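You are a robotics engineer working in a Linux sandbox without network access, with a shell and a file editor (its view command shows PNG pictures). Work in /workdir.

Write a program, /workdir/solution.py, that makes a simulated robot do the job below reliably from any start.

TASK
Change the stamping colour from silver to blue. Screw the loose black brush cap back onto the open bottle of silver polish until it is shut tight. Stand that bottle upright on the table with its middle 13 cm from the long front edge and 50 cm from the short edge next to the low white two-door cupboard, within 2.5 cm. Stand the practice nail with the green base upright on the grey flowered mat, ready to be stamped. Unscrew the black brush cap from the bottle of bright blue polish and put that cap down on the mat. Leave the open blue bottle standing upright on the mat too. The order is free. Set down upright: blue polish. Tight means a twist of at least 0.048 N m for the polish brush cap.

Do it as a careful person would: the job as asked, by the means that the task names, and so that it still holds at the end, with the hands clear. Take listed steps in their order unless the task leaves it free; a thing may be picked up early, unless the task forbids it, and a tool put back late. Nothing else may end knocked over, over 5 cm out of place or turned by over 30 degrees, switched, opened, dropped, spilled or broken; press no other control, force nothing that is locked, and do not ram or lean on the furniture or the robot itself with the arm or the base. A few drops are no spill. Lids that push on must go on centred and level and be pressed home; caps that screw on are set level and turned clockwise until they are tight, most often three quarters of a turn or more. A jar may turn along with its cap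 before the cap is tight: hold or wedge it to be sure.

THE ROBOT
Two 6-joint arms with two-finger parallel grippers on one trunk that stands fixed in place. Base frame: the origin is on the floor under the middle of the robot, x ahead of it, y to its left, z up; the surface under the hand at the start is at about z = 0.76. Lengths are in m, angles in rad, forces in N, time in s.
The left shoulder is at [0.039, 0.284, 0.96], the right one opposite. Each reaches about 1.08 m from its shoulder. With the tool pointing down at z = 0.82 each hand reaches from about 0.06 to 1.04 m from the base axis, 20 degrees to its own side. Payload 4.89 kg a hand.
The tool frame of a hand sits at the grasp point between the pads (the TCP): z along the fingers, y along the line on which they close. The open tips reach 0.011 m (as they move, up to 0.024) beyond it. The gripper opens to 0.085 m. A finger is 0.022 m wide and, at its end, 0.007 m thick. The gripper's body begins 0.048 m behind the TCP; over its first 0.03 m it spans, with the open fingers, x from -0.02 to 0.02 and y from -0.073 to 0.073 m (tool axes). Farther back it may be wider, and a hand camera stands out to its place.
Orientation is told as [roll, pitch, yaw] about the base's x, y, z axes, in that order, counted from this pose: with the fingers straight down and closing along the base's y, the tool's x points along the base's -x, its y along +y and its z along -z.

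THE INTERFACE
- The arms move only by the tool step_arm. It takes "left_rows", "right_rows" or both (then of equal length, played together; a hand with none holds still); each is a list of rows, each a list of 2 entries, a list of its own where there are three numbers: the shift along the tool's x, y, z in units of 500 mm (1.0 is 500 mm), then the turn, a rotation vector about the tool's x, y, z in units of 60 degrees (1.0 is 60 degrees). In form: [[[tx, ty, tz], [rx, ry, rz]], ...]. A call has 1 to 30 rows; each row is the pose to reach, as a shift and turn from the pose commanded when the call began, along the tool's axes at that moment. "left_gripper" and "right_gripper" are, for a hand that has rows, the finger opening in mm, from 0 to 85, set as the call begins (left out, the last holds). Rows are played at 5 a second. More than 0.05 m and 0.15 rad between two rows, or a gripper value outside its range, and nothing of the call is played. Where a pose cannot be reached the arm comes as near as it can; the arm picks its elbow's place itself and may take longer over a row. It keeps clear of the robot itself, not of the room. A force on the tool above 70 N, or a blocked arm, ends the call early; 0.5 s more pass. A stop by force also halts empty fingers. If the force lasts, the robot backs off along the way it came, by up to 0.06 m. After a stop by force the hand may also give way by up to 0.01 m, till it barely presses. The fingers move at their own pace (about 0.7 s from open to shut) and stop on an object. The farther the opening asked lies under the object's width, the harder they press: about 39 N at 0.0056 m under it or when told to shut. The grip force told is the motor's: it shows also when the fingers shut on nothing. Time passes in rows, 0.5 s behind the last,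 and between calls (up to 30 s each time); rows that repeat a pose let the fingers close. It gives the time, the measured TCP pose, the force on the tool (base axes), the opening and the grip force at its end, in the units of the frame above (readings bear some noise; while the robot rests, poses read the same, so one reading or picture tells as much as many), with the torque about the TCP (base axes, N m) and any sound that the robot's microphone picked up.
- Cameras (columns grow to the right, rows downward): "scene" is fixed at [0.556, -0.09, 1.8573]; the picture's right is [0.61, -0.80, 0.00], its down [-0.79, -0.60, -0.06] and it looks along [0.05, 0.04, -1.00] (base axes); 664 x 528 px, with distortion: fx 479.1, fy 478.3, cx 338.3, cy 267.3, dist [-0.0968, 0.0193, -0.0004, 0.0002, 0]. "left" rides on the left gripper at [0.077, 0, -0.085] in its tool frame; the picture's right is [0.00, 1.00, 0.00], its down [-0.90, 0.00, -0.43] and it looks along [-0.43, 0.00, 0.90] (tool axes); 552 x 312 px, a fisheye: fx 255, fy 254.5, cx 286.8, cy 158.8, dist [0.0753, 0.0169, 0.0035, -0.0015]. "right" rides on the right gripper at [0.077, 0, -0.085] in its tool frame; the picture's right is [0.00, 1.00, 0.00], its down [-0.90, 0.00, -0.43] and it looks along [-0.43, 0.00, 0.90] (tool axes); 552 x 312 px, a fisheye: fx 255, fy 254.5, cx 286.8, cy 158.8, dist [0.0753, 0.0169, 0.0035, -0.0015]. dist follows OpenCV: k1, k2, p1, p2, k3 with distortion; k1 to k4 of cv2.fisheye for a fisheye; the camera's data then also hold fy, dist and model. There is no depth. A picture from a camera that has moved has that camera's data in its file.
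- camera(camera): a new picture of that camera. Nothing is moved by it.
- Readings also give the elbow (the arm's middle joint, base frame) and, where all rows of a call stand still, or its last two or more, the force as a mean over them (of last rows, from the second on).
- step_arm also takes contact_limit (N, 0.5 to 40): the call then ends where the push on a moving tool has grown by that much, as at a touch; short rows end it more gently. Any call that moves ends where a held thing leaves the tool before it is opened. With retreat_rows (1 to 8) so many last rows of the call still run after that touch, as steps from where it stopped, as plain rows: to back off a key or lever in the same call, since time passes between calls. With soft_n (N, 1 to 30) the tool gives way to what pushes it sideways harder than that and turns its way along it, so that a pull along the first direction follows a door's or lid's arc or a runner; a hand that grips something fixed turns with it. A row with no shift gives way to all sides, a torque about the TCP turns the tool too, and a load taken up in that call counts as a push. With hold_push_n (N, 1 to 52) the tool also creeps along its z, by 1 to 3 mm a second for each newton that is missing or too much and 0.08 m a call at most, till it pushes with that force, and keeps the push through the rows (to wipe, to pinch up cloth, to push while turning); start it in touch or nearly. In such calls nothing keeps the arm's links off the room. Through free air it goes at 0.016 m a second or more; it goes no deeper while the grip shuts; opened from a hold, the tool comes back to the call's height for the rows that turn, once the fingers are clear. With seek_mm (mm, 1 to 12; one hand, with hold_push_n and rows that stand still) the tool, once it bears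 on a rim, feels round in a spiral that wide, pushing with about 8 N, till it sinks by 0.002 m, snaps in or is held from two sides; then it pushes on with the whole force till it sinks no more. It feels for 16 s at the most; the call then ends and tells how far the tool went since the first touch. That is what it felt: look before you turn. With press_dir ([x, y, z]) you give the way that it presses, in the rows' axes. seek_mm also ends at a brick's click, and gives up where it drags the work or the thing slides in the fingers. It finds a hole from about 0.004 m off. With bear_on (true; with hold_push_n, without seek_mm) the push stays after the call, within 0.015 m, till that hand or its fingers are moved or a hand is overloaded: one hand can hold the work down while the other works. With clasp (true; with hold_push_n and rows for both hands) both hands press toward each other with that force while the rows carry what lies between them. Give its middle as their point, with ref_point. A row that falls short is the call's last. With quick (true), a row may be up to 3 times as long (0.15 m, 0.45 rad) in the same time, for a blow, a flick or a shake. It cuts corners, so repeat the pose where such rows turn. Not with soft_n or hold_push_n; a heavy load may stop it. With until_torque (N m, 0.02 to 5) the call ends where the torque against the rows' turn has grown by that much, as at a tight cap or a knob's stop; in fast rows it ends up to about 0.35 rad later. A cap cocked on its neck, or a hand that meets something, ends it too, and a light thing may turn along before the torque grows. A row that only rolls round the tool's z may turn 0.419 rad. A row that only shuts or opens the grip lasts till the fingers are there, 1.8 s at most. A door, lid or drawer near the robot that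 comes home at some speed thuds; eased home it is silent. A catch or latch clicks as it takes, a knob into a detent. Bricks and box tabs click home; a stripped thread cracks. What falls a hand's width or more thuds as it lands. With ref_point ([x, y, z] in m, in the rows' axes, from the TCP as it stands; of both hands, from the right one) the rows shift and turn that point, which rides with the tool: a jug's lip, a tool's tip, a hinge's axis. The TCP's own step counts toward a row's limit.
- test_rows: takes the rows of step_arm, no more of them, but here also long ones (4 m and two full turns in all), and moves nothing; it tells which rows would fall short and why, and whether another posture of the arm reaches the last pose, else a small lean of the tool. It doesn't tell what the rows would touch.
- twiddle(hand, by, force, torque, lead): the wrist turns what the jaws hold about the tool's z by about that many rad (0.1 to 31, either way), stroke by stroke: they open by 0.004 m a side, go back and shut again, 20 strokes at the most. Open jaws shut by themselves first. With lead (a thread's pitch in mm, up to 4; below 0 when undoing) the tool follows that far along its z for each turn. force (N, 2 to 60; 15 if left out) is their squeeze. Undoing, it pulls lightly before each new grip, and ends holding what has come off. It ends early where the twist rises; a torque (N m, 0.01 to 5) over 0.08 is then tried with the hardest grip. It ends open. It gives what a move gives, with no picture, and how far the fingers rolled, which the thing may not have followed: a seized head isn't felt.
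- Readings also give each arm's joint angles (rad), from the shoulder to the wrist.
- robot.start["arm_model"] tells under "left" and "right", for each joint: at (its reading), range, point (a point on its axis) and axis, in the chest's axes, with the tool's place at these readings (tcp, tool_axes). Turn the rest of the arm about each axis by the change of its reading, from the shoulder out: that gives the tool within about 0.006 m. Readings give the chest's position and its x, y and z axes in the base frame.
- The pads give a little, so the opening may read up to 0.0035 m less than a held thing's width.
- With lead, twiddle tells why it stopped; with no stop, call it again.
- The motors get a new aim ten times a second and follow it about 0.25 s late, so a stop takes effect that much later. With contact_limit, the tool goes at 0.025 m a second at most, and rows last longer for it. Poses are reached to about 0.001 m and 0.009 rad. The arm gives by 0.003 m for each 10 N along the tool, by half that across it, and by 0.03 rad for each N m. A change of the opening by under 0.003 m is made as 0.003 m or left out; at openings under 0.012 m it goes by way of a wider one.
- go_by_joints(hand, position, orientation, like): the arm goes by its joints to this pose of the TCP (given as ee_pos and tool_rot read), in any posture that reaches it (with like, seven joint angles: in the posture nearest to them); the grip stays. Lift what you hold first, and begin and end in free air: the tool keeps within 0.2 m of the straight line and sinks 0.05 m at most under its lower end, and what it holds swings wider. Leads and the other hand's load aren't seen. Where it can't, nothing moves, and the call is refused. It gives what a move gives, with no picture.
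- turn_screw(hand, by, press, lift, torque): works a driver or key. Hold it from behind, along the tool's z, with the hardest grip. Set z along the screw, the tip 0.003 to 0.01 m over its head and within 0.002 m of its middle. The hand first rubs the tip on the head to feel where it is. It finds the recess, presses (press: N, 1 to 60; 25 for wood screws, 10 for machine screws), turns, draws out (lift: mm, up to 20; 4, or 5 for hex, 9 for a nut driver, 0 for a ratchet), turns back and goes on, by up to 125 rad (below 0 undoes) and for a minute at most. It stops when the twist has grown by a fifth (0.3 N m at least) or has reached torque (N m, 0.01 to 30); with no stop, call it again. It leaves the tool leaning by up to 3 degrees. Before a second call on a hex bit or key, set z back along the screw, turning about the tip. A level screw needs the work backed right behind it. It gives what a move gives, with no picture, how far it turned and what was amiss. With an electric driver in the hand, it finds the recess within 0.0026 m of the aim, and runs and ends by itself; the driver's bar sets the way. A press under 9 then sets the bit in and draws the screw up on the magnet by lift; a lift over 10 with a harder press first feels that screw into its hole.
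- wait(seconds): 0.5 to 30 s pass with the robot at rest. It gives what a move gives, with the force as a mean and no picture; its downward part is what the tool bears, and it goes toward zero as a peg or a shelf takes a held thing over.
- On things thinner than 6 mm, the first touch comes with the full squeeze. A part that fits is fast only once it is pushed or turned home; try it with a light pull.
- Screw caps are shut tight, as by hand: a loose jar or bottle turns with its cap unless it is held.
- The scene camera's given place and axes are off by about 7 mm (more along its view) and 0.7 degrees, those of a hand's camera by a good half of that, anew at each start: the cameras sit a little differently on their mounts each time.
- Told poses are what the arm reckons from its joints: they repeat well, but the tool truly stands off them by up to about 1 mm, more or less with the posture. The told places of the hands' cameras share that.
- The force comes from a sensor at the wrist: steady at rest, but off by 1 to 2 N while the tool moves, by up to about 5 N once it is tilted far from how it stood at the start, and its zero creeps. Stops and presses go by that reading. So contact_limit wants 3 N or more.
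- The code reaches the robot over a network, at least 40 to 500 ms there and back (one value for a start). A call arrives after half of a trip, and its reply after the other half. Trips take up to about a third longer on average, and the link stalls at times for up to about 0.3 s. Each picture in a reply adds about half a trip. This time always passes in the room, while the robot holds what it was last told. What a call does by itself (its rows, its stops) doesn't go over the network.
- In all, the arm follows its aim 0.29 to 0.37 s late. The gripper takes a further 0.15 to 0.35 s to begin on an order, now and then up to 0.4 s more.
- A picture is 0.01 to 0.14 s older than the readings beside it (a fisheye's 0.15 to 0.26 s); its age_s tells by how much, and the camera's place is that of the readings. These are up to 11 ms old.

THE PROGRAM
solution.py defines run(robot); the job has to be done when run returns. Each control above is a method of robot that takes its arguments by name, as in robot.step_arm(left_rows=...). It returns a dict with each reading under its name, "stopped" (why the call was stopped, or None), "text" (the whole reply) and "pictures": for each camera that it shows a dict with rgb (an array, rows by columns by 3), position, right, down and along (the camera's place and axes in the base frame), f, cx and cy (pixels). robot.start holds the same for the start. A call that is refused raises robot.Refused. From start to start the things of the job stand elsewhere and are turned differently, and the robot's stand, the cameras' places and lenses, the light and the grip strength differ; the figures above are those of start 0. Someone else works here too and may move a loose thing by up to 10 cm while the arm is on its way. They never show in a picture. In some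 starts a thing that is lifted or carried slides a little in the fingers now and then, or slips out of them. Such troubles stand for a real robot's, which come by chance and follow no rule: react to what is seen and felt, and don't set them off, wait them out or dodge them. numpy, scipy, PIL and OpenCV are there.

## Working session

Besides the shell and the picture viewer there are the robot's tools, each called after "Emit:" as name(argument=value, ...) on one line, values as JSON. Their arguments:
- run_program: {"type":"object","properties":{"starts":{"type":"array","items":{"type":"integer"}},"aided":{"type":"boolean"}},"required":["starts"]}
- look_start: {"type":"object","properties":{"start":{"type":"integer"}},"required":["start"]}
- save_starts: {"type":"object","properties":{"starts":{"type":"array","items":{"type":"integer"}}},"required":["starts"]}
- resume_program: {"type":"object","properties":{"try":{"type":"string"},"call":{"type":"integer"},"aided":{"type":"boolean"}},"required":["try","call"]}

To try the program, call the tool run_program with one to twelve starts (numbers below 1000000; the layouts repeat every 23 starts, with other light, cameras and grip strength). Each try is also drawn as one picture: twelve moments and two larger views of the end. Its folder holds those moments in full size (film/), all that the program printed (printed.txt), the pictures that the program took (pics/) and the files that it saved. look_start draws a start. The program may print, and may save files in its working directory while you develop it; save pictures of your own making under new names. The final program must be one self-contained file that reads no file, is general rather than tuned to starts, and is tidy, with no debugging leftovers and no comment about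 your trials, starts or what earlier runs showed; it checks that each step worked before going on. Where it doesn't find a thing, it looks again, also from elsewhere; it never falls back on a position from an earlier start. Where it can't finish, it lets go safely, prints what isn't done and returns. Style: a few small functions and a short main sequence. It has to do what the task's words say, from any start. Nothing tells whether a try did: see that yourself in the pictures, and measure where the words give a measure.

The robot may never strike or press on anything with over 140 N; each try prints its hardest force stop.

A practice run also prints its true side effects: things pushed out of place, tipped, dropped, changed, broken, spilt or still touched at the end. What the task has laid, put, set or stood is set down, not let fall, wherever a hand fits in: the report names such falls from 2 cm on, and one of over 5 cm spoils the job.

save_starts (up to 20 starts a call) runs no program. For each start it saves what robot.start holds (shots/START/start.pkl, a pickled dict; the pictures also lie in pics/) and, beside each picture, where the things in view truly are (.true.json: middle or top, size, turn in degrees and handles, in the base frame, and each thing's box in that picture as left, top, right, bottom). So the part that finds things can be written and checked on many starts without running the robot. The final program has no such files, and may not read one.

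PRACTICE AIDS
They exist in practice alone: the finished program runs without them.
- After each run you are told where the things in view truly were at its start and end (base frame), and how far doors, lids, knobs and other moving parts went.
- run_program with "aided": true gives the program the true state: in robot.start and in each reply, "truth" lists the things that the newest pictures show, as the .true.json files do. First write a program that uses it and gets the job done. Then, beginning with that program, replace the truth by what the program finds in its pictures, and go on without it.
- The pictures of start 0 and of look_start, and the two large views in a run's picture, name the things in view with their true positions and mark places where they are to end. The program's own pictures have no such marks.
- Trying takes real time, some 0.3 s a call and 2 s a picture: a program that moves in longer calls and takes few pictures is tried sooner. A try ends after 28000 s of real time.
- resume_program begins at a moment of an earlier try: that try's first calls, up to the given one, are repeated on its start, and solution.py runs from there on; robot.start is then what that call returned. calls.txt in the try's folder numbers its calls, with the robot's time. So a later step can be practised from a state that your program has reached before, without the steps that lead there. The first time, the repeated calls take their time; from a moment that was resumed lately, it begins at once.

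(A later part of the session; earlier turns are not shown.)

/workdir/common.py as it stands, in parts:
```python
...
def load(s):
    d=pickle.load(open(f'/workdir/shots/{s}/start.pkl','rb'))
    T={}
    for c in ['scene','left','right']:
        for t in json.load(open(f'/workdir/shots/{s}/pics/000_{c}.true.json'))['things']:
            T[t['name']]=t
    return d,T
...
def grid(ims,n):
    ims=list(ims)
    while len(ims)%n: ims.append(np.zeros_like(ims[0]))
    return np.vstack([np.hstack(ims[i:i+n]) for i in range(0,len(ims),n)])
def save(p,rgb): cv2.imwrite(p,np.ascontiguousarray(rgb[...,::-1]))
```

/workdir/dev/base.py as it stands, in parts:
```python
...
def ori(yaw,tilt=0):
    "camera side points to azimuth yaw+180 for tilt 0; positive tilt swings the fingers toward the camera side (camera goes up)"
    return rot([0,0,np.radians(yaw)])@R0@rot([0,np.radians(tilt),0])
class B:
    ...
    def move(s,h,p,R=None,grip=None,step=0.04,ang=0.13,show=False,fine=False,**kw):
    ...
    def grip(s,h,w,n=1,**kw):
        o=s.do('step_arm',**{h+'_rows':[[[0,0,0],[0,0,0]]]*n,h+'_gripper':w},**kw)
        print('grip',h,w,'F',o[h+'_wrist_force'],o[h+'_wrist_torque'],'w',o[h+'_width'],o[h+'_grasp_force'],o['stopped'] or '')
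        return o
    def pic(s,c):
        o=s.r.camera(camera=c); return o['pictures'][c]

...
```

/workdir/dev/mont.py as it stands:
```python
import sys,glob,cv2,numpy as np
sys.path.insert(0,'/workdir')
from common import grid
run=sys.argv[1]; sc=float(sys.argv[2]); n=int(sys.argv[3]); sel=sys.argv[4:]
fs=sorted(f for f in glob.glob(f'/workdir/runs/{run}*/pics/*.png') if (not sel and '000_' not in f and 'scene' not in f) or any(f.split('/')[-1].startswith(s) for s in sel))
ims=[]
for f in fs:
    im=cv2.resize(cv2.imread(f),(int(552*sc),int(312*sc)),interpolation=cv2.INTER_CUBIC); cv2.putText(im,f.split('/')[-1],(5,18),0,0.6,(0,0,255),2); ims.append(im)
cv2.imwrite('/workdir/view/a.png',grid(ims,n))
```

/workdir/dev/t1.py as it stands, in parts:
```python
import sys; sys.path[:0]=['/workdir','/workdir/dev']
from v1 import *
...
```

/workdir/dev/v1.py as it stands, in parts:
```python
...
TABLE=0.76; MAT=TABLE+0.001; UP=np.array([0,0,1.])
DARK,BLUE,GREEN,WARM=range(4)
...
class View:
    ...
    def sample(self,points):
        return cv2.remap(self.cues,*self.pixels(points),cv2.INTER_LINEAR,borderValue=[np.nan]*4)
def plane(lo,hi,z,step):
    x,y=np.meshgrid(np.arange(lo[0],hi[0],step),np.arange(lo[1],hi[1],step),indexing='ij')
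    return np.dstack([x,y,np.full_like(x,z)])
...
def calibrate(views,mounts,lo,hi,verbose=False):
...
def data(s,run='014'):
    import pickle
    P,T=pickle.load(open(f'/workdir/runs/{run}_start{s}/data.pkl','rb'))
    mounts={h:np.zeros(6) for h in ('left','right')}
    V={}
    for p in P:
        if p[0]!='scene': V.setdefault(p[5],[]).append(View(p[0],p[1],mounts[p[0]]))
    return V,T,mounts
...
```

View /workdir/view/a.png

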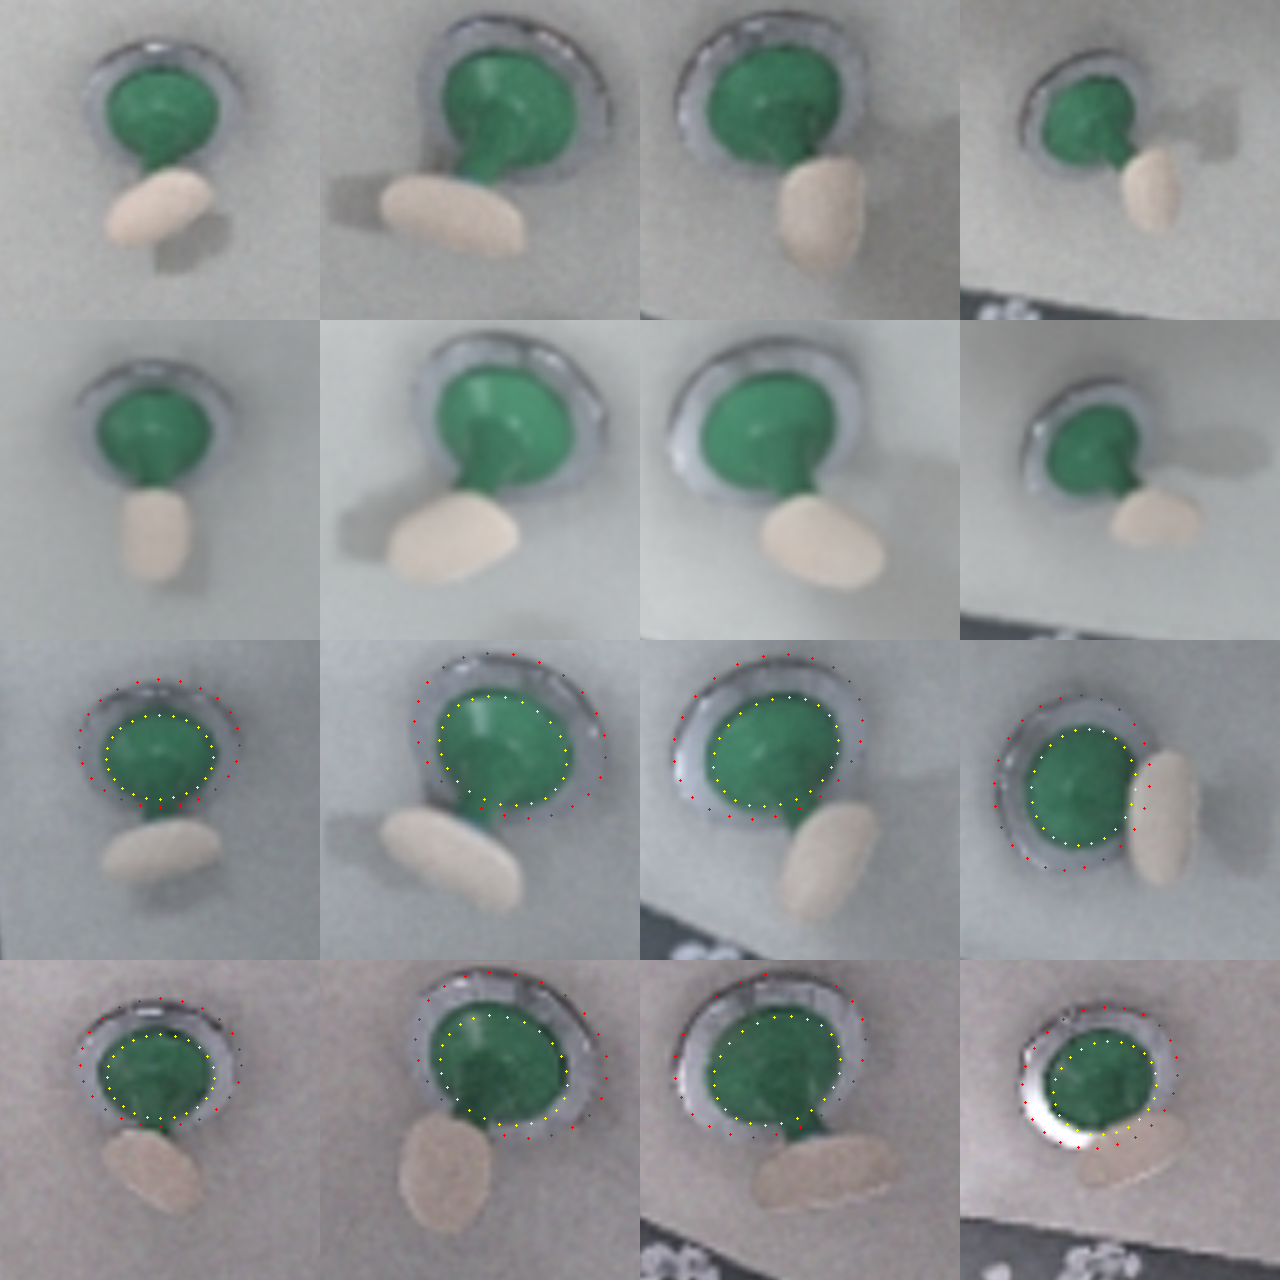

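View /workdir/view/b.png

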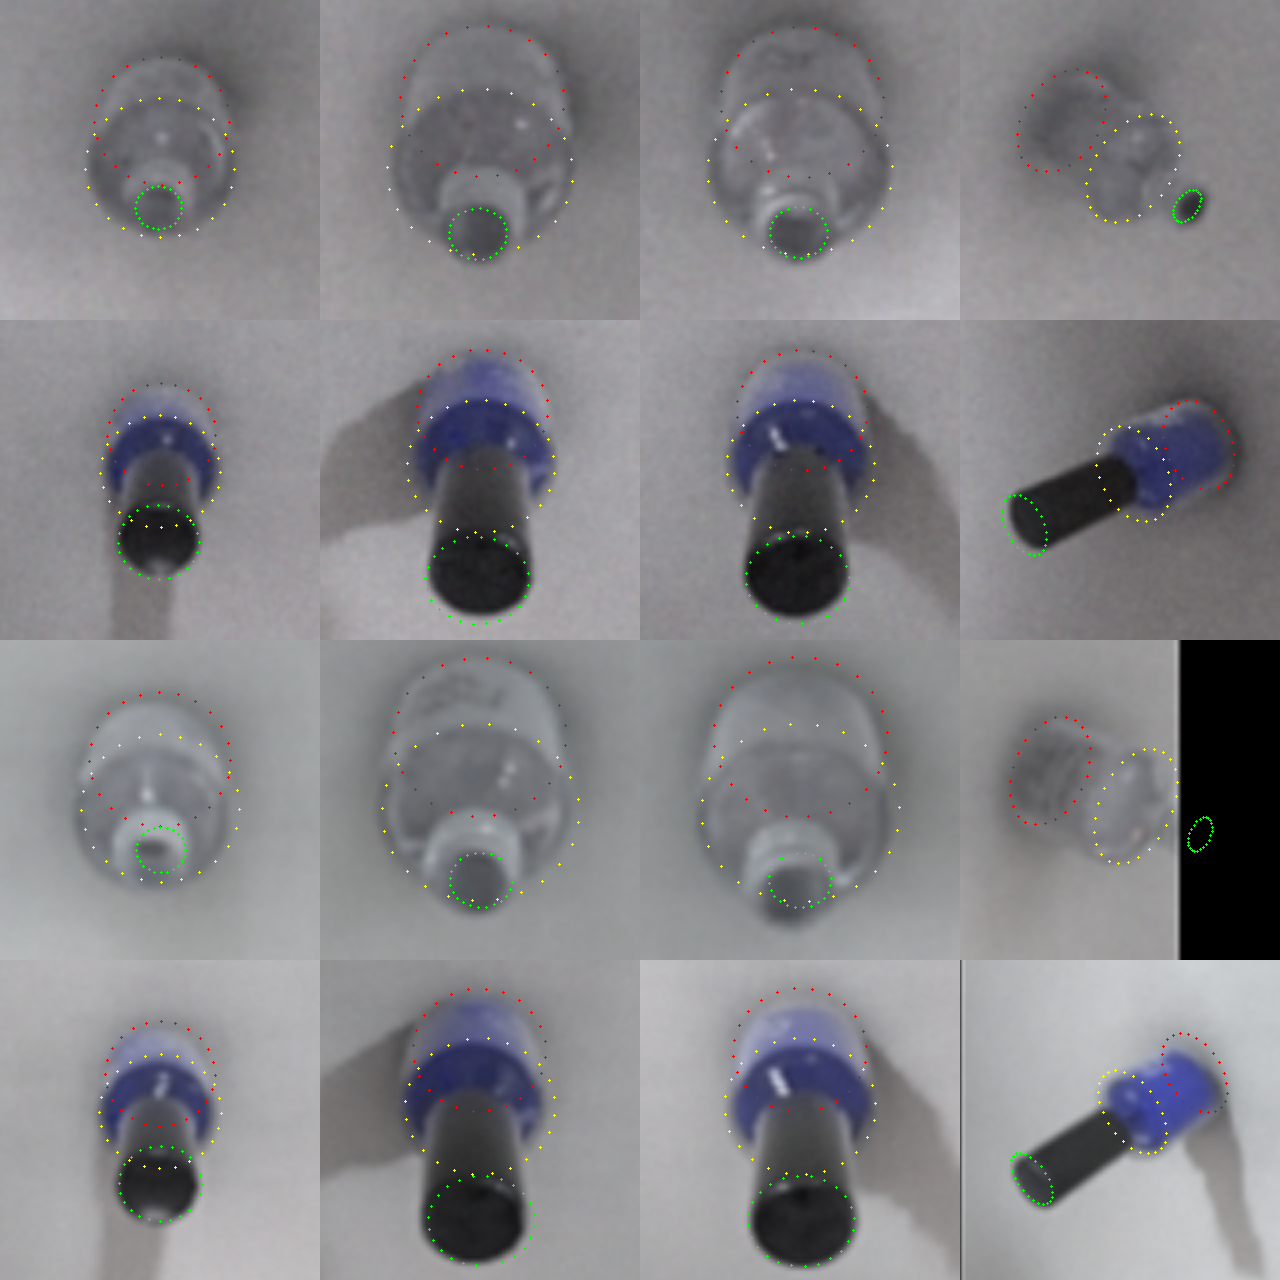

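```bash
cd /workdir && cat > dev/e5.py <<'E'
def run(robot):
    b=B(robot)
    b.move('right',[0.5,-0.4,1.0],ori(0))
    b.move('left',[0.8,0.2,0.95],ori(-15,-15))
    def nail():
        t=[t for t in robot.camera(camera='left')['truth'] if 'green' in t['name']][0]; print('  nail',t['centre'],t['yaw'],t['tilt']); return np.array(t['centre'])
    for low,back in [(0.0008,0.004),(0.002,0.004),(0.004,0.0),(0.008,0.0)]:
        c=nail(); R=ori(-15,-15); u=np.array([np.cos(np.radians(-15)),np.sin(np.radians(-15)),0])
        tip=np.array([c[0],c[1],0.76+low+0.011*np.sin(np.radians(15))])+back*u
        p=tip-0.0232*R[:,2]
        b.move('left',p+0.05*Z,R,grip=48); nail()
        b.move('left',p+0.005*Z,R); b.move('left',p,R,step=0.002,contact_limit=4)
        b.grip('left',29 if low<0.003 else 8); b.pic('left')
        b.move('left',p+0.04*Z,R,step=0.01); nail()
        b.move('left',p+0.004*Z,R,step=0.01); b.move('left',p-0.001*Z,R,step=0.002,contact_limit=3); b.grip('left',48)
        b.move('left',p+0.08*Z,R)
    nail()
E
cat dev/base.py dev/e5.py > solution.py
```

```text
(no output)
```

Emit:
run_program(starts=[1], aided=true)

```text
start 1: the program ran to its end; ended at 63 s after 55 calls; force stops 0; side effects: none; picture: runs/015_start1/film.png
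truly, at the start (base frame, m): silver stamping polish middle [0.725, -0.004, 0.783], turned -108.0 degrees; table front strip top [0.655, -0.1, 0.76], turned -90.0 degrees; practice nail on the green stand middle [0.977, 0.16, 0.777], turned 42.0 degrees; flowered work mat middle [0.948, -0.1, 0.761], turned -90.0 degrees; blue stamping polish middle [0.7, -0.25, 0.783], turned -90.0 degrees; polish brush cap middle [0.7, -0.25, 0.798], turned -90.0 degrees; polish brush cap middle [0.865, -0.415, 0.798], turned -101.0 degrees; sticky roll middle [0.74, 0.349, 0.783], turned to -0.0 degrees (shut 0.0, open 360.0); polish brush cap middle [0.925, -0.36, 0.798], turned -87.0 degrees; white stamping polish middle [0.865, -0.415, 0.783], turned -101.0 degrees; polish brush cap middle [0.87, -0.48, 0.798], turned -59.0 degrees; practice nail on the white stand middle [0.84, 0.07, 0.778], turned -95.0 degrees; practice nail on the pink stand middle [0.85, 0.155, 0.777], turned -86.0 degrees; practice nail on the grey stand middle [0.833, 0.015, 0.778], turned -78.0 degrees; polish brush cap middle [0.935, -0.42, 0.798], turned -73.0 degrees; black stamping polish middle [0.925, -0.36, 0.783], turned -87.0 degrees
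truly, at the end (base frame, m): silver stamping polish middle [0.725, -0.004, 0.783], turned -108.0 degrees; table front strip top [0.655, -0.1, 0.76], turned -90.0 degrees; practice nail on the green stand middle [0.972, 0.151, 0.777], turned 78.0 degrees; flowered work mat middle [0.948, -0.1, 0.761], turned -90.0 degrees; blue stamping polish middle [0.7, -0.25, 0.783], turned -90.0 degrees; jelly stamper head middle [0.97, 0.065, 0.813], slid to -0.0 (shut 0.0, open 0.004); jelly stamper middle [0.97, 0.065, 0.784], turned -90.0 degrees; practice nail on the purple stand middle [0.922, 0.218, 0.777], turned -98.0 degrees; practice nail on the black stand middle [0.9, 0.075, 0.778], turned -104.0 degrees; practice nail on the pink stand middle [0.85, 0.155, 0.777], turned -86.0 degrees; practice nail on the yellow stand middle [0.855, 0.215, 0.777], turned -68.0 degrees; practice nail on the white stand middle [0.84, 0.07, 0.778], turned -95.0 degrees; dotting tool middle [0.862, 0.28, 0.764], turned -4.0 degrees; dryer fan middle [1.148, 0.2, 0.838], turned to 0.0 degrees (shut 0.0, open 360.0); practice nail on the grey stand middle [0.833, 0.015, 0.778], turned -78.0 degrees; clean-up brush middle [0.864, 0.323, 0.764], turned 3.0 degrees
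truly, parts that move: sticky roll turns from 0 (shut) to 360 (open) degrees: -0 at the start, -0 to -0 on the way, -0 at the end; jelly stamper head slides from 0 (shut) to 4 (open) mm: -0 at the start, -0 to -0 on the way, -0 at the end; dryer fan turns from 0 (shut) to 360 (open) degrees: 0 at the start, 0 to 0 on the way, 0 at the end
6, 0.9] [0.05, -0.02, 0.01] w 0.0291 0.1 []
move left [0.9751 0.1605 0.7863] err [-0.1 -0.   0.6] 0.003 F [0.1, -0.3, 2.2] [0.07, -0.02, 0.01] w 0.0297 0.5 []
grip left 48 F [-0.1, -0.7, 1.1] [0.07, 0.02, 0.01] w 0.0484 0.0 
move left [0.9751 0.1605 0.8673] err [ 0.  -0.2  0. ] 0.004 F [-0.1, -0.7, 0.3] [0.06, -0.02, -0.01] w 0.0484 0.1 []
  nail [0.977, 0.16, 0.777] 42.0 0
move left [0.9712 0.1616 0.8393] err [-0.4 -0.2 -0.5] 0.003 F [-0.2, -0.5, 0.6] [0.04, -0.02, -0.01] w 0.0484 0.0 []
  nail [0.977, 0.16, 0.777] 42.0 0
move left [0.9712 0.1616 0.7943] err [ 0.2 -0.1  0.2] 0.004 F [-0.2, -0.9, 0.8] [0.09, -0.01, 0.02] w 0.0484 0.1 []
move left [0.9712 0.1616 0.7893] err [ 0.1 -0.2 -0.1] 0.003 F [0.0, -0.3, 0.8] [0.02, 0.02, 0.0] w 0.0484 0.0 []
grip left 8 F [-0.1, -0.5, 0.9] [0.04, 0.01, -0.01] w 0.016 18.4 
move left [0.9712 0.1616 0.8293] err [ 0.3 -0.3  0.2] 0.004 F [-0.2, -0.7, 0.1] [0.07, -0.01, -0.03] w 0.016 17.8 []
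  nail [0.978, 0.16, 0.817] 45.0 0
move left [0.9712 0.1616 0.7933] err [ 0.  -0.4 -0.6] 0.007 F [-0.2, -0.5, 0.9] [0.05, 0.01, 0.0] w 0.016 17.3 []
move left [0.9712 0.1616 0.7883] err [0.3 0.7 1.2] 0.003 F [0.1, -0.6, 2.4] [0.09, 0.03, 0.0] w 0.016 17.9 []
grip left 48 F [-0.1, -0.7, 0.9] [0.07, 0.01, 0.0] w 0.0484 0.0 
move left [0.9712 0.1616 0.8693] err [ 0.2  0.7 -0.2] 0.002 F [-0.1, -0.7, 0.7] [0.06, 0.02, -0.02] w 0.0484 0.0 []
  nail [0.973, 0.151, 0.777] 49.0 0
move left [0.9672 0.1526 0.8433] err [-0.3 -0.6  0.6] 0.006 F [0.0, -0.5, 0.8] [0.04, 0.03, -0.02] w 0.0484 0.1 []
  nail [0.973, 0.151, 0.777] 49.0 0
move left [0.9672 0.1526 0.7983] err [ 0.  -0.6 -0.6] 0.003 F [-0.1, -0.8, 1.3] [0.07, 0.03, 0.0] w 0.0484 0.0 []
move left [0.9672 0.1526 0.7933] err [-0.1  0.6  0. ] 0.003 F [-0.4, -0.8, 0.9] [0.09, -0.03, 0.02] w 0.0484 0.1 []
grip left 8 F [-0.4, -1.0, 0.9] [0.12, -0.02, 0.02] w 0.0115 16.7 
move left [0.9672 0.1526 0.8333] err [ 0.3 -0.1 -0.4] 0.008 F [0.1, -0.6, 0.1] [0.06, 0.0, -0.02] w 0.0115 17.1 []
  nail [0.972, 0.151, 0.817] 78.0 2
move left [0.9672 0.1526 0.7973] err [ 0.1 -0.2  0.6] 0.004 F [-0.1, -0.8, 0.6] [0.09, 0.0, 0.0] w 0.0115 16.6 []
move left [0.9672 0.1526 0.7923] err [ 0.1 -0.2  1.2] 0.005 F [-0.3, -0.7, 1.3] [0.08, -0.03, 0.01] w 0.0115 16.3 ['stopped in row 3 (left hand): TOUCH']
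grip left 48 F [-0.4, -0.8, 1.0] [0.08, -0.02, 0.02] w 0.0484 0.0 
move left [0.9672 0.1526 0.8733] err [-0.5  0.7 -1. ] 0.008 F [-0.1, -0.6, 0.5] [0.05, 0.0, 0.0] w 0.0484 0.0 []
  nail [0.972, 0.151, 0.777] 78.0 0
```

```bash
cd /workdir && cut -c1-150 runs/015_start1/printed.txt | head -28; python3 dev/mont.py 015 1.2 2
```

```text
move right [ 0.5 -0.4  1. ] err [0.2 0.3 0.2] 0.004 F [-0.1, 0.8, 0.2] [-0.11, -0.01, -0.02] w 0.0851 0.2 []
move left [0.8  0.2  0.95] err [0.5 0.6 0.5] 0.006 F [-0.5, -1.1, 0.6] [0.09, -0.07, 0.01] w 0.0851 0.1 []
  nail [0.977, 0.16, 0.777] 42.0 0
move left [0.9751 0.1605 0.8361] err [-0.6 -1.5  0.8] 0.004 F [-0.5, -0.5, 1.0] [0.03, -0.03, -0.01] w 0.0484 0.0 []
  nail [0.977, 0.16, 0.777] 42.0 0
move left [0.9751 0.1605 0.7911] err [ 0.8  0.8 -0.6] 0.008 F [0.0, -0.5, 0.9] [0.04, 0.03, 0.0] w 0.0484 0.1 []
move left [0.9751 0.1605 0.7861] err [-0.4 -0.4  0.6] 0.003 F [0.1, -0.7, 0.6] [0.06, 0.02, 0.02] w 0.0484 0.0 []
grip left 29 F [-0.1, -0.6, 0.7] [0.05, 0.01, 0.01] w 0.0297 0.8 
move left [0.9751 0.1605 0.8261] err [ 0.6 -0.2 -0.3] 0.007 F [-0.7, -0.2, 0.4] [0.01, -0.08, -0.03] w 0.0291 0.1 []
  nail [0.977, 0.16, 0.777] 42.0 0
move left [0.9751 0.1605 0.7901] err [ 0.1 -0.2  0.1] 0.007 F [0.0, -0.6, 1.0] [0.04, 0.03, 0.0] w 0.0291 0.1 []
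move left [0.9751 0.1605 0.7851] err [-0.2  0.9  2.4] 0.002 F [-0.3, -0.8, 1.4] [0.08, 0.01, 0.0] w 0.0291 0.0 ['stopped in row 3 (left hand): TOUCH']
grip left 48 F [-0.4, -0.3, 1.0] [0.02, -0.03, -0.01] w 0.0484 0.0 
move left [0.9751 0.1605 0.8661] err [-0.7  0.5 -0.9] 0.002 F [-0.2, -0.8, 0.2] [0.07, -0.01, 0.0] w 0.0484 0.1 []
  nail [0.977, 0.16, 0.777] 42.0 0
move left [0.9751 0.1605 0.8373] err [ 0.2 -0.   1.4] 0.007 F [-0.2, -1.0, 0.7] [0.09, 0.0, -0.01] w 0.0484 0.1 []
  nail [0.977, 0.16, 0.777] 42.0 0
move left [0.9751 0.1605 0.7923] err [ 0.   0.1 -0.7] 0.003 F [0.0, -0.7, 0.9] [0.06, 0.03, 0.02] w 0.0484 0.1 []
move left [0.9751 0.1605 0.7873] err [ 0.1  0.2 -0.6] 0.002 F [-0.5, -0.7, 0.6] [0.06, -0.05, 0.02] w 0.0484 0.0 []
grip left 29 F [-0.6, -0.8, 1.2] [0.06, -0.06, 0.03] w 0.0297 0.2 
move left [0.9751 0.1605 0.8273] err [0.1 0.4 0.3] 0.002 F [-0.2, -0.5, 0.4] [0.04, -0.02, -0.02] w 0.0291 0.0 []
  nail [0.977, 0.16, 0.777] 42.0 0
move left [0.9751 0.1605 0.7913] err [-0.1 -0.   0.5] 0.002 F [-0.3, -0.6, 0.9] [0.05, -0.02, 0.01] w 0.0291 0.1 []
move left [0.9751 0.1605 0.7863] err [-0.1 -0.   0.6] 0.003 F [0.1, -0.3, 2.2] [0.07, -0.02, 0.01] w 0.0297 0.5 []
grip left 48 F [-0.1, -0.7, 1.1] [0.07, 0.02, 0.01] w 0.0484 0.0 
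move left [0.9751 0.1605 0.8673] err [ 0.  -0.2  0. ] 0.004 F [-0.1, -0.7, 0.3] [0.06, -0.02, -0.01] w 0.0484 0.1 []
  nail [0.977, 0.16, 0.777] 42.0 0
move left [0.9712 0.1616 0.8393] err [-0.4 -0.2 -0.5] 0.003 F [-0.2, -0.5, 0.6] [0.04, -0.02, -0.01] w 0.0484 0.0 []
```

View /workdir/view/a.png

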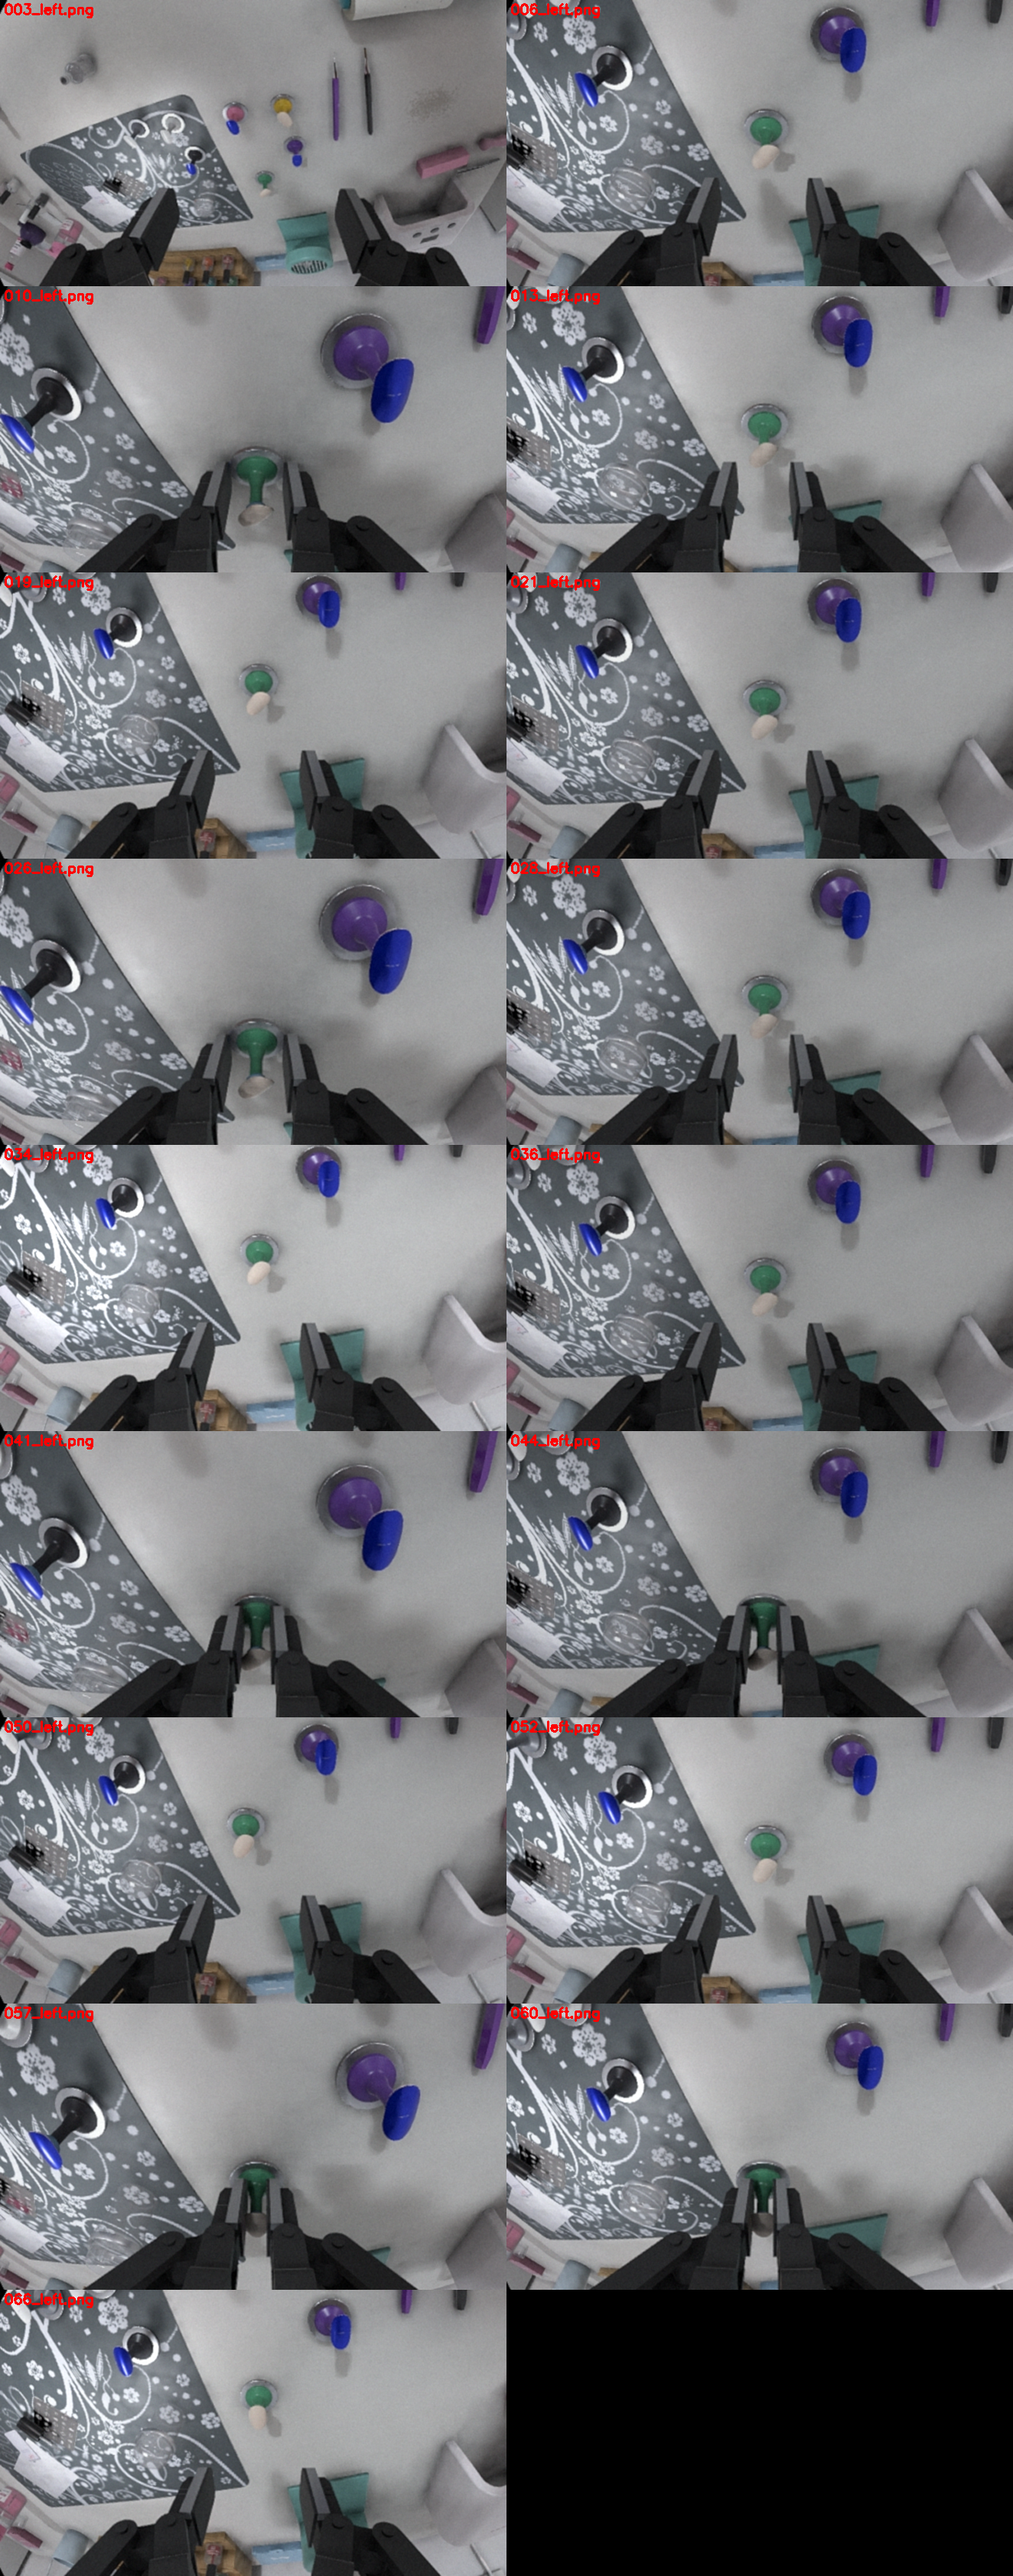

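```bash
cd /workdir && cat > dev/t2.py <<'E'
import sys; sys.path[:0]=['/workdir','/workdir/dev']
from v1 import *
from common import grid,save
np.set_printoptions(precision=2,suppress=True,linewidth=200)
ims=[]
for s in range(1,7):
    V,T,mounts=data(s); m=np.array(T['flowered work mat']['centre'][:2]); h=np.array([.1425,.21])
    calibrate(sum(V.values(),[]),mounts,m-h,m+h)
    g=plane(m-h,m+h,MAT,0.002)
    out=[]
    for v in V['survey'][4:8]+V['cap']:
        d=v.sample(g)[...,DARK]; c=v.sample(np.array([[[m[0]-0.017,m[1]-0.019,0.771]]]))[0,0,DARK]
        out.append(f'{np.nanpercentile(d,50):.2f}/{np.nanpercentile(d,90):.2f}/{c:.2f}')
    print(s,*out)
    G=plane((0.38,-0.9),(1.15,0.9),TABLE,0.004)
    if s in (1,3,4):
      for k in (DARK,WARM):
        a=np.nanmedian([v.sample(G)[...,k] for v in V['survey']],axis=0)
        ims.append(np.repeat(np.uint8(np.clip(np.nan_to_num(a)*(150 if k==DARK else 400)+60,0,255))[::-1,::-1,None],3,2))
save('view/a.png',cv2.resize(grid(ims,2),None,fx=1.5,fy=1.5))
E
python3 dev/t2.py 2>/dev/null
```

```text
1 0.27/0.79/1.05 0.36/0.82/1.08 0.41/0.72/nan 0.46/0.83/0.97 0.31/0.82/0.98 0.38/0.83/0.97 0.33/0.71/1.25
2 0.23/0.73/1.06 0.33/0.80/1.04 0.41/0.70/nan 0.47/0.88/1.03 0.31/0.82/1.00 0.36/0.83/1.01 0.32/0.69/1.17
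3 0.31/0.73/1.09 0.31/0.65/0.81 0.47/0.90/nan 0.65/0.90/nan 0.39/0.88/1.07 0.38/0.86/0.96 0.34/0.70/1.17
4 0.20/0.69/1.07 0.33/0.80/0.88 0.56/0.88/nan 0.56/0.87/0.38 0.32/0.82/0.99 0.45/1.01/1.07 0.38/0.76/1.22
5 0.28/0.74/1.13 0.37/0.74/1.00 0.37/0.75/nan 0.50/0.81/nan 0.35/0.86/1.08 0.30/0.79/0.96 0.32/0.69/1.20
6 0.28/0.71/0.80 0.35/0.68/0.76 0.40/0.84/nan 0.65/0.90/nan 0.40/0.87/1.03 0.40/0.86/0.94 0.35/0.71/1.17
```

View /workdir/view/a.png

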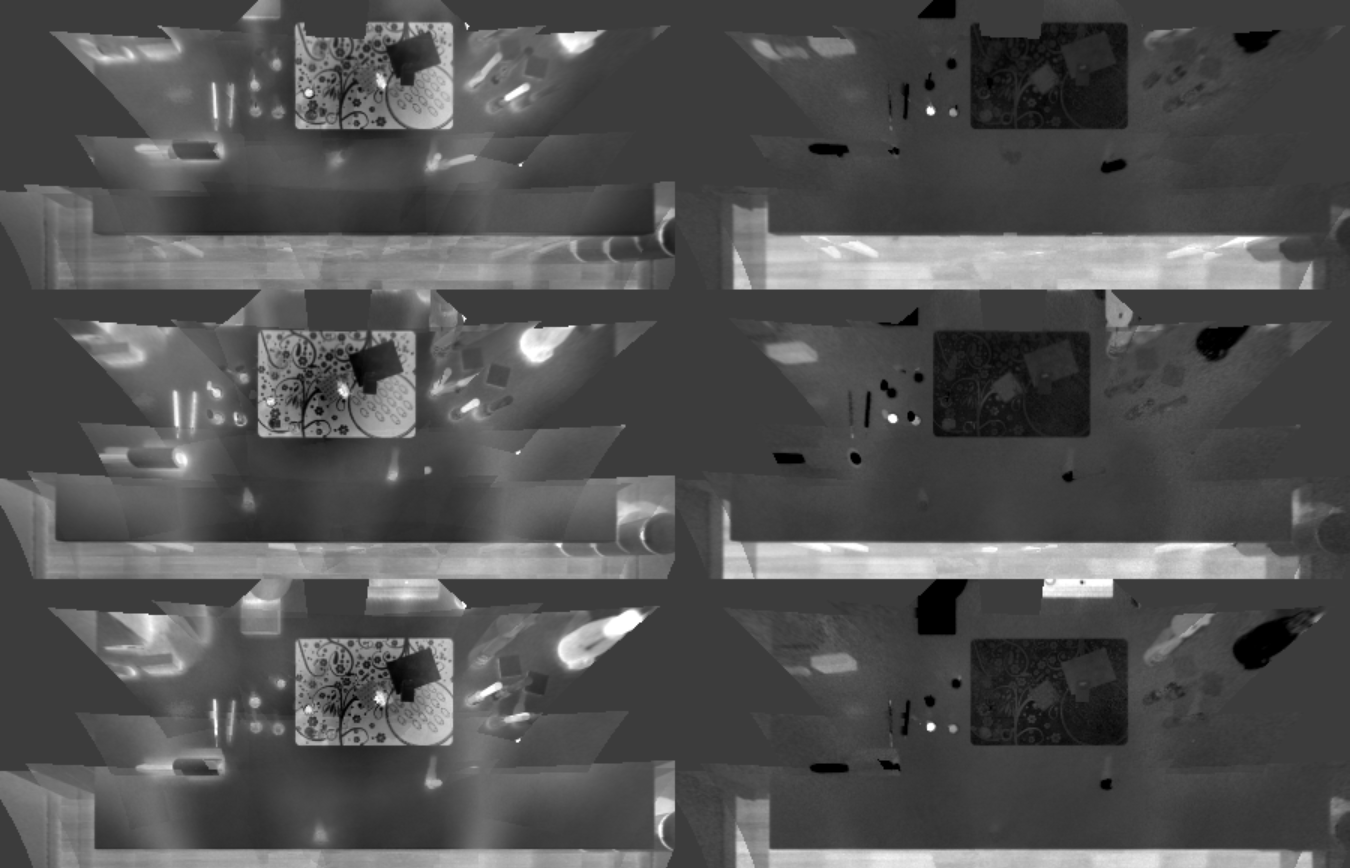

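```bash
cd /workdir && cat > dev/v2.py <<'E'
import cv2, numpy as np, warnings
from scipy.optimize import least_squares
from scipy.spatial.transform import Rotation
warnings.simplefilter('ignore', RuntimeWarning)
TABLE=0.76; MAT=TABLE+0.001; UP=np.array([0,0,1.])
FINGER_ROW=190
def rot(v): return Rotation.from_rotvec(v).as_matrix()
def unit(v): return v/(np.linalg.norm(v,axis=-1,keepdims=True)+1e-12)
def heading(azimuth):
    a=np.radians(azimuth); return np.stack([np.cos(a),np.sin(a),0*a],-1)
def disc(n): return cv2.getStructuringElement(cv2.MORPH_ELLIPSE,(n,n))
class View:
    def __init__(self,hand,picture,mount,fingers=False):
        self.hand,self.lens,self.mount=hand,picture,mount
        self.told=np.array(picture['position']),np.array([picture[k] for k in ('right','down','along')]).T
        log=np.log(cv2.GaussianBlur(picture['rgb'].astype(np.float32),(0,0),0.7)+12)
        light=log.mean(2)
        tint=log-light[...,None]
        grey=np.ptp(tint,axis=2)<0.2
        grey&=light>=np.percentile(light[grey],70)
        r,g,b=np.moveaxis(tint-np.median(tint[grey],axis=0),2,0)
        dark=np.median(light[grey])-light
        self.cues={'dark':dark,'black':cv2.morphologyEx(dark,cv2.MORPH_CLOSE,disc(7)),
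                   'blue':b-np.maximum(r,g),'green':g-np.maximum(r,b),'cool':b-r}
        if not fingers: self.cues={k:c[:FINGER_ROW] for k,c in self.cues.items()}
    def place(self,mount=None):
        mount=self.mount if mount is None else mount
        position,axes=self.told
        return position+axes@mount[:3],axes@rot(mount[3:])
    def pixels(self,points):
        position,axes=self.place()
        x,y,z=np.moveaxis(np.float32(points-position)@np.float32(axes),-1,0)
        radius=np.hypot(x,y)+1e-9
        angle=np.arctan2(radius,z)
        scale=angle*np.polyval(np.float32([*self.lens['dist'][::-1],1]),angle*angle)/radius
        return np.float32(self.lens['cx']+self.lens['f']*x*scale),np.float32(self.lens['cy']+self.lens['fy']*y*scale)
    def sample(self,cue,points):
        return cv2.remap(self.cues[cue],*self.pixels(points),cv2.INTER_LINEAR,borderValue=np.nan)
def plane(lo,hi,z,step):
    x,y=np.meshgrid(np.arange(lo[0],hi[0],step),np.arange(lo[1],hi[1],step),indexing='ij')
    return np.dstack([x,y,np.full_like(x,z)])
def blur(a,s):
    seen=np.isfinite(a)
    b=cv2.GaussianBlur(np.where(seen,a,0),(0,0),s)/(cv2.GaussianBlur(np.float32(seen),(0,0),s)+1e-6)
    return np.where(seen,b,np.nan)
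def calibrate(views,mounts,lo,hi,verbose=False):
    grid=plane(lo,hi,MAT,0.001)
    maps=[]
    for view in views:
        dark=view.sample('dark',grid)
        detail=blur(dark,1.2)-blur(dark,6)
        image=np.uint8(np.clip(128+50*np.nan_to_num(detail/np.sqrt(blur(detail**2,10)+0.03**2)),0,255))
        maps.append((image,cv2.erode(np.uint8(np.isfinite(dark)),np.ones((31,31)),borderValue=0)))
    pairs=[]
    for i,(a,seen_a) in enumerate(maps):
        for j,(b,seen_b) in enumerate(maps[:i]):
            p=cv2.goodFeaturesToTrack(a,80,0.1,12,mask=seen_a&seen_b,blockSize=9)
            if p is None: continue
            q,ok,err=cv2.calcOpticalFlowPyrLK(a,b,p,None,winSize=(25,25),maxLevel=2)
            good=(ok[:,0]>0)&(err[:,0]<16)
            if good.sum()>=8:
                rays=[]
                for view,u in ((views[i],p),(views[j],q)):
                    position,axes=view.place()
                    rays.append((view,(grid[0,0]+0.001*np.c_[u[good,0,::-1],np.zeros(good.sum())]-position)@axes))
                pairs.append(rays)
    def hit(view,rays,x):
        position,axes=view.place(x[:6] if view.hand=='left' else x[6:])
        rays=rays@axes.T
        return position[:2]+rays[:,:2]*(MAT-position[2])/rays[:,2:]
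    prior=np.tile([0.003]*3+[0.006]*3,2)
    def misfit(x): return np.concatenate([(hit(*a,x)-hit(*b,x)).ravel()/0.0005 for a,b in pairs]+[x/prior])
    x=np.zeros(12)
    for loss in ('soft_l1','cauchy'): x=least_squares(misfit,x,x_scale=prior,loss=loss).x
    if verbose: print(len(pairs),sum(len(a[1]) for a,b in pairs),np.median(abs(misfit(np.zeros(12))))*.5,np.median(abs(misfit(x)))*.5,(x*1000).round(1))
    mounts['left'][:],mounts['right'][:]=x[:6],x[6:]

def ring(height,radius,angles=range(0,360,30),end=0):
    return [(height,radius,end*0.8,1-0.2*abs(end),np.radians(a)) for a in angles]
def sides(heights,radius):
    return [(h,radius,0,1,a) for h in heights for a in (-np.pi/2,np.pi/2)]
def match(views,shape,poses,slack):
    total,count=np.zeros(len(poses)),np.zeros(len(poses))
    for view in views:
        for part in np.array_split(np.arange(len(poses)),len(poses)//20000+1):
            part=part[np.isfinite(view.sample('dark',poses[part,None,:3]))[:,0]]
            if not len(part): continue
            origin,axis=np.float32(poses[part,None,:3]),np.float32(unit(poses[part,None,3:]))
            sight=np.float32(view.place()[0]-origin)
            side=unit(np.cross(axis,sight)); front=np.cross(side,axis)
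            gap=np.maximum(slack,1.5*np.linalg.norm(sight,axis=2,keepdims=True)/view.lens['f'])
            steps=[]
            for cue,contrast,rows in shape:
                height,radius,along,across,angle=np.float32(rows).T[...,None]
                radial=np.cos(angle)*front+np.sin(angle)*side
                point,out=origin+height*axis+radius*radial,gap*(along*axis+across*radial)
                step=view.sample(cue,point-out)-view.sample(cue,point+out)
                steps.append(step/(abs(step)+contrast))
            steps=np.hstack(steps)
            total[part]+=np.nansum(steps,1)/steps.shape[1]; count[part]+=np.isfinite(steps).mean(1)
    return total/np.maximum(count,min(len(views),2))
def refine(views,shape,pose,freedom):
    draws=np.random.default_rng(0).uniform(-1,1,(120*len(freedom),len(freedom)))@np.array(freedom)
    for scale in (1,0.5,0.25,0.12):
        poses=pose+scale*draws
        scores=match(views,shape,poses,0.002*scale)
        pose=poses[np.argsort(scores)[-5:]].mean(0)
    return scores.max(),np.r_[pose[:3],unit(pose[3:])]
def search(views,shape,lo,hi,z,axes,top=6):
    places=plane(lo,hi,z,0.003).reshape(-1,3)
    poses=np.vstack([np.c_[places,np.tile(a,(len(places),1))] for a in axes])
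    scores=match(views,shape,poses,0.002)
    found=[]
    for _ in range(top):
        pose=poses[np.argmax(scores)]
        scores[np.linalg.norm(poses[:,:3]-pose[:3],axis=1)<0.015]=-1
        freedom=[[0.004,0,0,0,0,0],[0,0.004,0,0,0,0]]+[np.r_[0,0,0,0.4*np.cross(UP,pose[3:])]]*(len(axes)>1)
        found.append(refine(views,shape,pose,freedom))
    return sorted(found,key=lambda f:-f[0])
SILVER=[('dark',0.08,ring(0.028,0.014,range(0,360,24))),('cool',0.04,ring(0.028,0.0135,range(0,360,45))),('dark',0.12,ring(0.047,0.004,range(0,360,30)))]
BLUE=[('blue',0.25,ring(0.028,0.013,range(-120,121,24))+sides((0.008,0.015,0.022),0.0125)+ring(0.004,0.012,(-50,0,50)))]
NAIL=[('green',0.15,ring(0.0025,0.0115,range(-135,136,18))+sides((0.014,0.018),0.003))]
CAP=[('black',0.3,sides(np.linspace(-0.013,0.013,5),0.008)+ring(-0.016,0.0075,range(0,360,45),-1)+ring(0.016,0.0075,range(0,360,45),1))]
def data(s,run='014'):
    import pickle
    P,T=pickle.load(open(f'/workdir/runs/{run}_start{s}/data.pkl','rb'))
    mounts={h:np.zeros(6) for h in ('left','right')}
    V={}
    for p in P:
        if p[0]!='scene': V.setdefault(p[5],[]).append(View(p[0],p[1],mounts[p[0]]))
    m=np.array(T['flowered work mat']['centre'][:2]); h=np.array([.1425,.21])
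    calibrate(V['survey']+V['cap']+V['nail'],mounts,m-h,m+h)
    return V,T,m
if __name__=='__main__':
    import time
    np.set_printoptions(precision=1,suppress=True,linewidth=200)
    for s in range(1,7):
        V,T,m=data(s)
        for name,shape,c,z,axes in (('silver',SILVER,T['silver stamping polish']['centre'],TABLE,[UP]),('blue',BLUE,T['blue stamping polish']['centre'],TABLE,[UP]),('nail',NAIL,T['practice nail on the green stand']['centre'],TABLE,[UP]),('cap',CAP,m+[-.017,-.019],TABLE+.01,heading(np.arange(0,180,30.)))):
            c=np.array(c[:2]); t=time.time()
            f=search(V['survey'],shape,m-[.42,.42],m+[.14,.42],z,axes); t=time.time()-t
            g=search(V[name],shape,c-.1,c+.1,z,axes)
            fm=lambda f:f'{f[0][0]:.2f} {(f[0][1][:2]-c)*1000} 2nd {f[1][0]:.2f} {(f[1][1][:2]-m)*100}'+(f' az {np.degrees(np.arctan2(f[0][1][4],f[0][1][3])):.1f}' if name=='cap' else '')
            print(s,name,f'{t:.1f}s',fm(f),' | ',fm(g))
E
python3 dev/v2.py
```

```text
1 silver 1.3s 0.55 [ -28.1 -244.8] 2nd 0.49 [-24.3 -15.3]  |  0.55 [-0.4  0.4] 2nd 0.23 [-14.7  19.6]
1 blue 0.8s 0.45 [-0.8  0.6] 2nd 0.29 [-2.2 32.4]  |  0.44 [-0.6  0. ] 2nd 0.09 [-25.4 -16.2]
1 nail 0.8s 0.49 [0.2 0.5] 2nd 0.24 [-22.8 -15.9]  |  0.49 [-0.2  0.1] 2nd 0.19 [-3.3 33.9]
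1 cap 5.3s 0.50 [-2.9 -1.7] 2nd 0.37 [-19.8  40.5] az 26.5  |  0.47 [-2.7 -1.7] 2nd 0.32 [-2.8 -1.6] az 26.5
2 silver 1.1s 0.55 [  28.6 -291.3] 2nd 0.49 [-27.6  14.1]  |  0.53 [ 0.6 -1.3] 2nd 0.15 [-29.   13.5]
2 blue 0.8s 0.45 [ 1.4 -0.7] 2nd 0.29 [-2.2 32.3]  |  0.44 [ 0.9 -0.9] 2nd 0.15 [-25.4 -15. ]
2 nail 0.7s 0.48 [ 0.4 -0.2] 2nd 0.23 [-22.6 -16.1]  |  0.48 [-0.1 -0.7] 2nd 0.18 [-2.9 17.4]
2 cap 4.5s 0.49 [-1.4 -2.1] 2nd 0.32 [-13.8  12.2] az 25.8  |  0.45 [-1.4 -2.2] 2nd 0.27 [ -0.2 -12.2] az 26.5
3 silver 1.2s 0.62 [  79.1 -380.7] 2nd 0.43 [ -2.5 -25.9]  |  0.51 [0.3 0.5] 2nd 0.17 [-34.1  23.1]
3 blue 0.8s 0.48 [-0.   0.3] 2nd 0.24 [-4.5 18. ]  |  0.42 [-0.7 -0.1] 2nd 0.11 [-25.7 -15. ]
3 nail 0.8s 0.48 [ 0.4 -0.1] 2nd 0.18 [-0.5 32.1]  |  0.49 [ 0.7 -0.3] 2nd 0.19 [-0.7 31. ]
3 cap 4.8s 0.49 [-2.9 -2.3] 2nd 0.33 [ 11.5 -12.5] az 28.5  |  0.43 [-4.6 -2. ] 2nd 0.27 [ -0.5 -12.1] az 27.0
4 silver 1.3s 0.60 [ 139.4 -292.5] 2nd 0.51 [-38.8  14.3]  |  0.53 [ 0.  -0.7] 2nd 0.22 [-48.1   9.6]
4 blue 0.8s 0.49 [ 0.4 -0.4] 2nd 0.32 [-2.3 32.2]  |  0.47 [ 0.3 -0.3] 2nd 0.07 [-25.1 -16.4]
4 nail 0.8s 0.46 [-0.3 -0.3] 2nd 0.21 [-8.  26.6]  |  0.48 [ 0.6 -1. ] 2nd 0.20 [-2.9 33.6]
4 cap 5.1s 0.45 [-60.8 436.2] 2nd 0.44 [-1.9 -2.2] az 12.8  |  0.45 [-1.5 -1.5] 2nd 0.27 [ -0.3 -12.1] az 25.9
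5 silver 1.2s 0.52 [135.  -61.9] 2nd 0.47 [-4.7 31. ]  |  0.47 [ 0.2 -1.1] 2nd 0.16 [-39.8  -9.3]
5 blue 0.7s 0.48 [ 0.2 -1.2] 2nd 0.33 [-2.2 32.5]  |  0.44 [-0.2 -1. ] 2nd 0.08 [-25.8 -15. ]
5 nail 0.7s 0.49 [ 0.3 -0.2] 2nd 0.28 [-1.7 33.6]  |  0.47 [-0.1 -0.2] 2nd 0.18 [-0.8 31.1]
5 cap 4.6s 0.46 [-3.2 -2.2] 2nd 0.34 [ -1.9 -26.4] az 25.5  |  0.43 [-3.1 -2.7] 2nd 0.26 [ -0.4 -12.3] az 27.2
6 silver 1.3s 0.61 [  75.2 -346.8] 2nd 0.43 [ -2.2 -25.9]  |  0.48 [0.4 0.3] 2nd 0.15 [-33.3  19.8]
6 blue 0.8s 0.48 [0. 1.] 2nd 0.25 [-4.4 18.1]  |  0.43 [-0.7  0.6] 2nd 0.10 [-25.7 -15. ]
6 nail 0.8s 0.44 [1.  0.7] 2nd 0.18 [-0.4 32.1]  |  0.46 [1.2 0.4] 2nd 0.19 [-2.2 34. ]
6 cap 4.8s 0.49 [-2.5 -1. ] 2nd 0.36 [ 11.  -10.9] az 28.4  |  0.44 [-3.8 -1.1] 2nd 0.27 [ -0.4 -12. ] az 26.2
```

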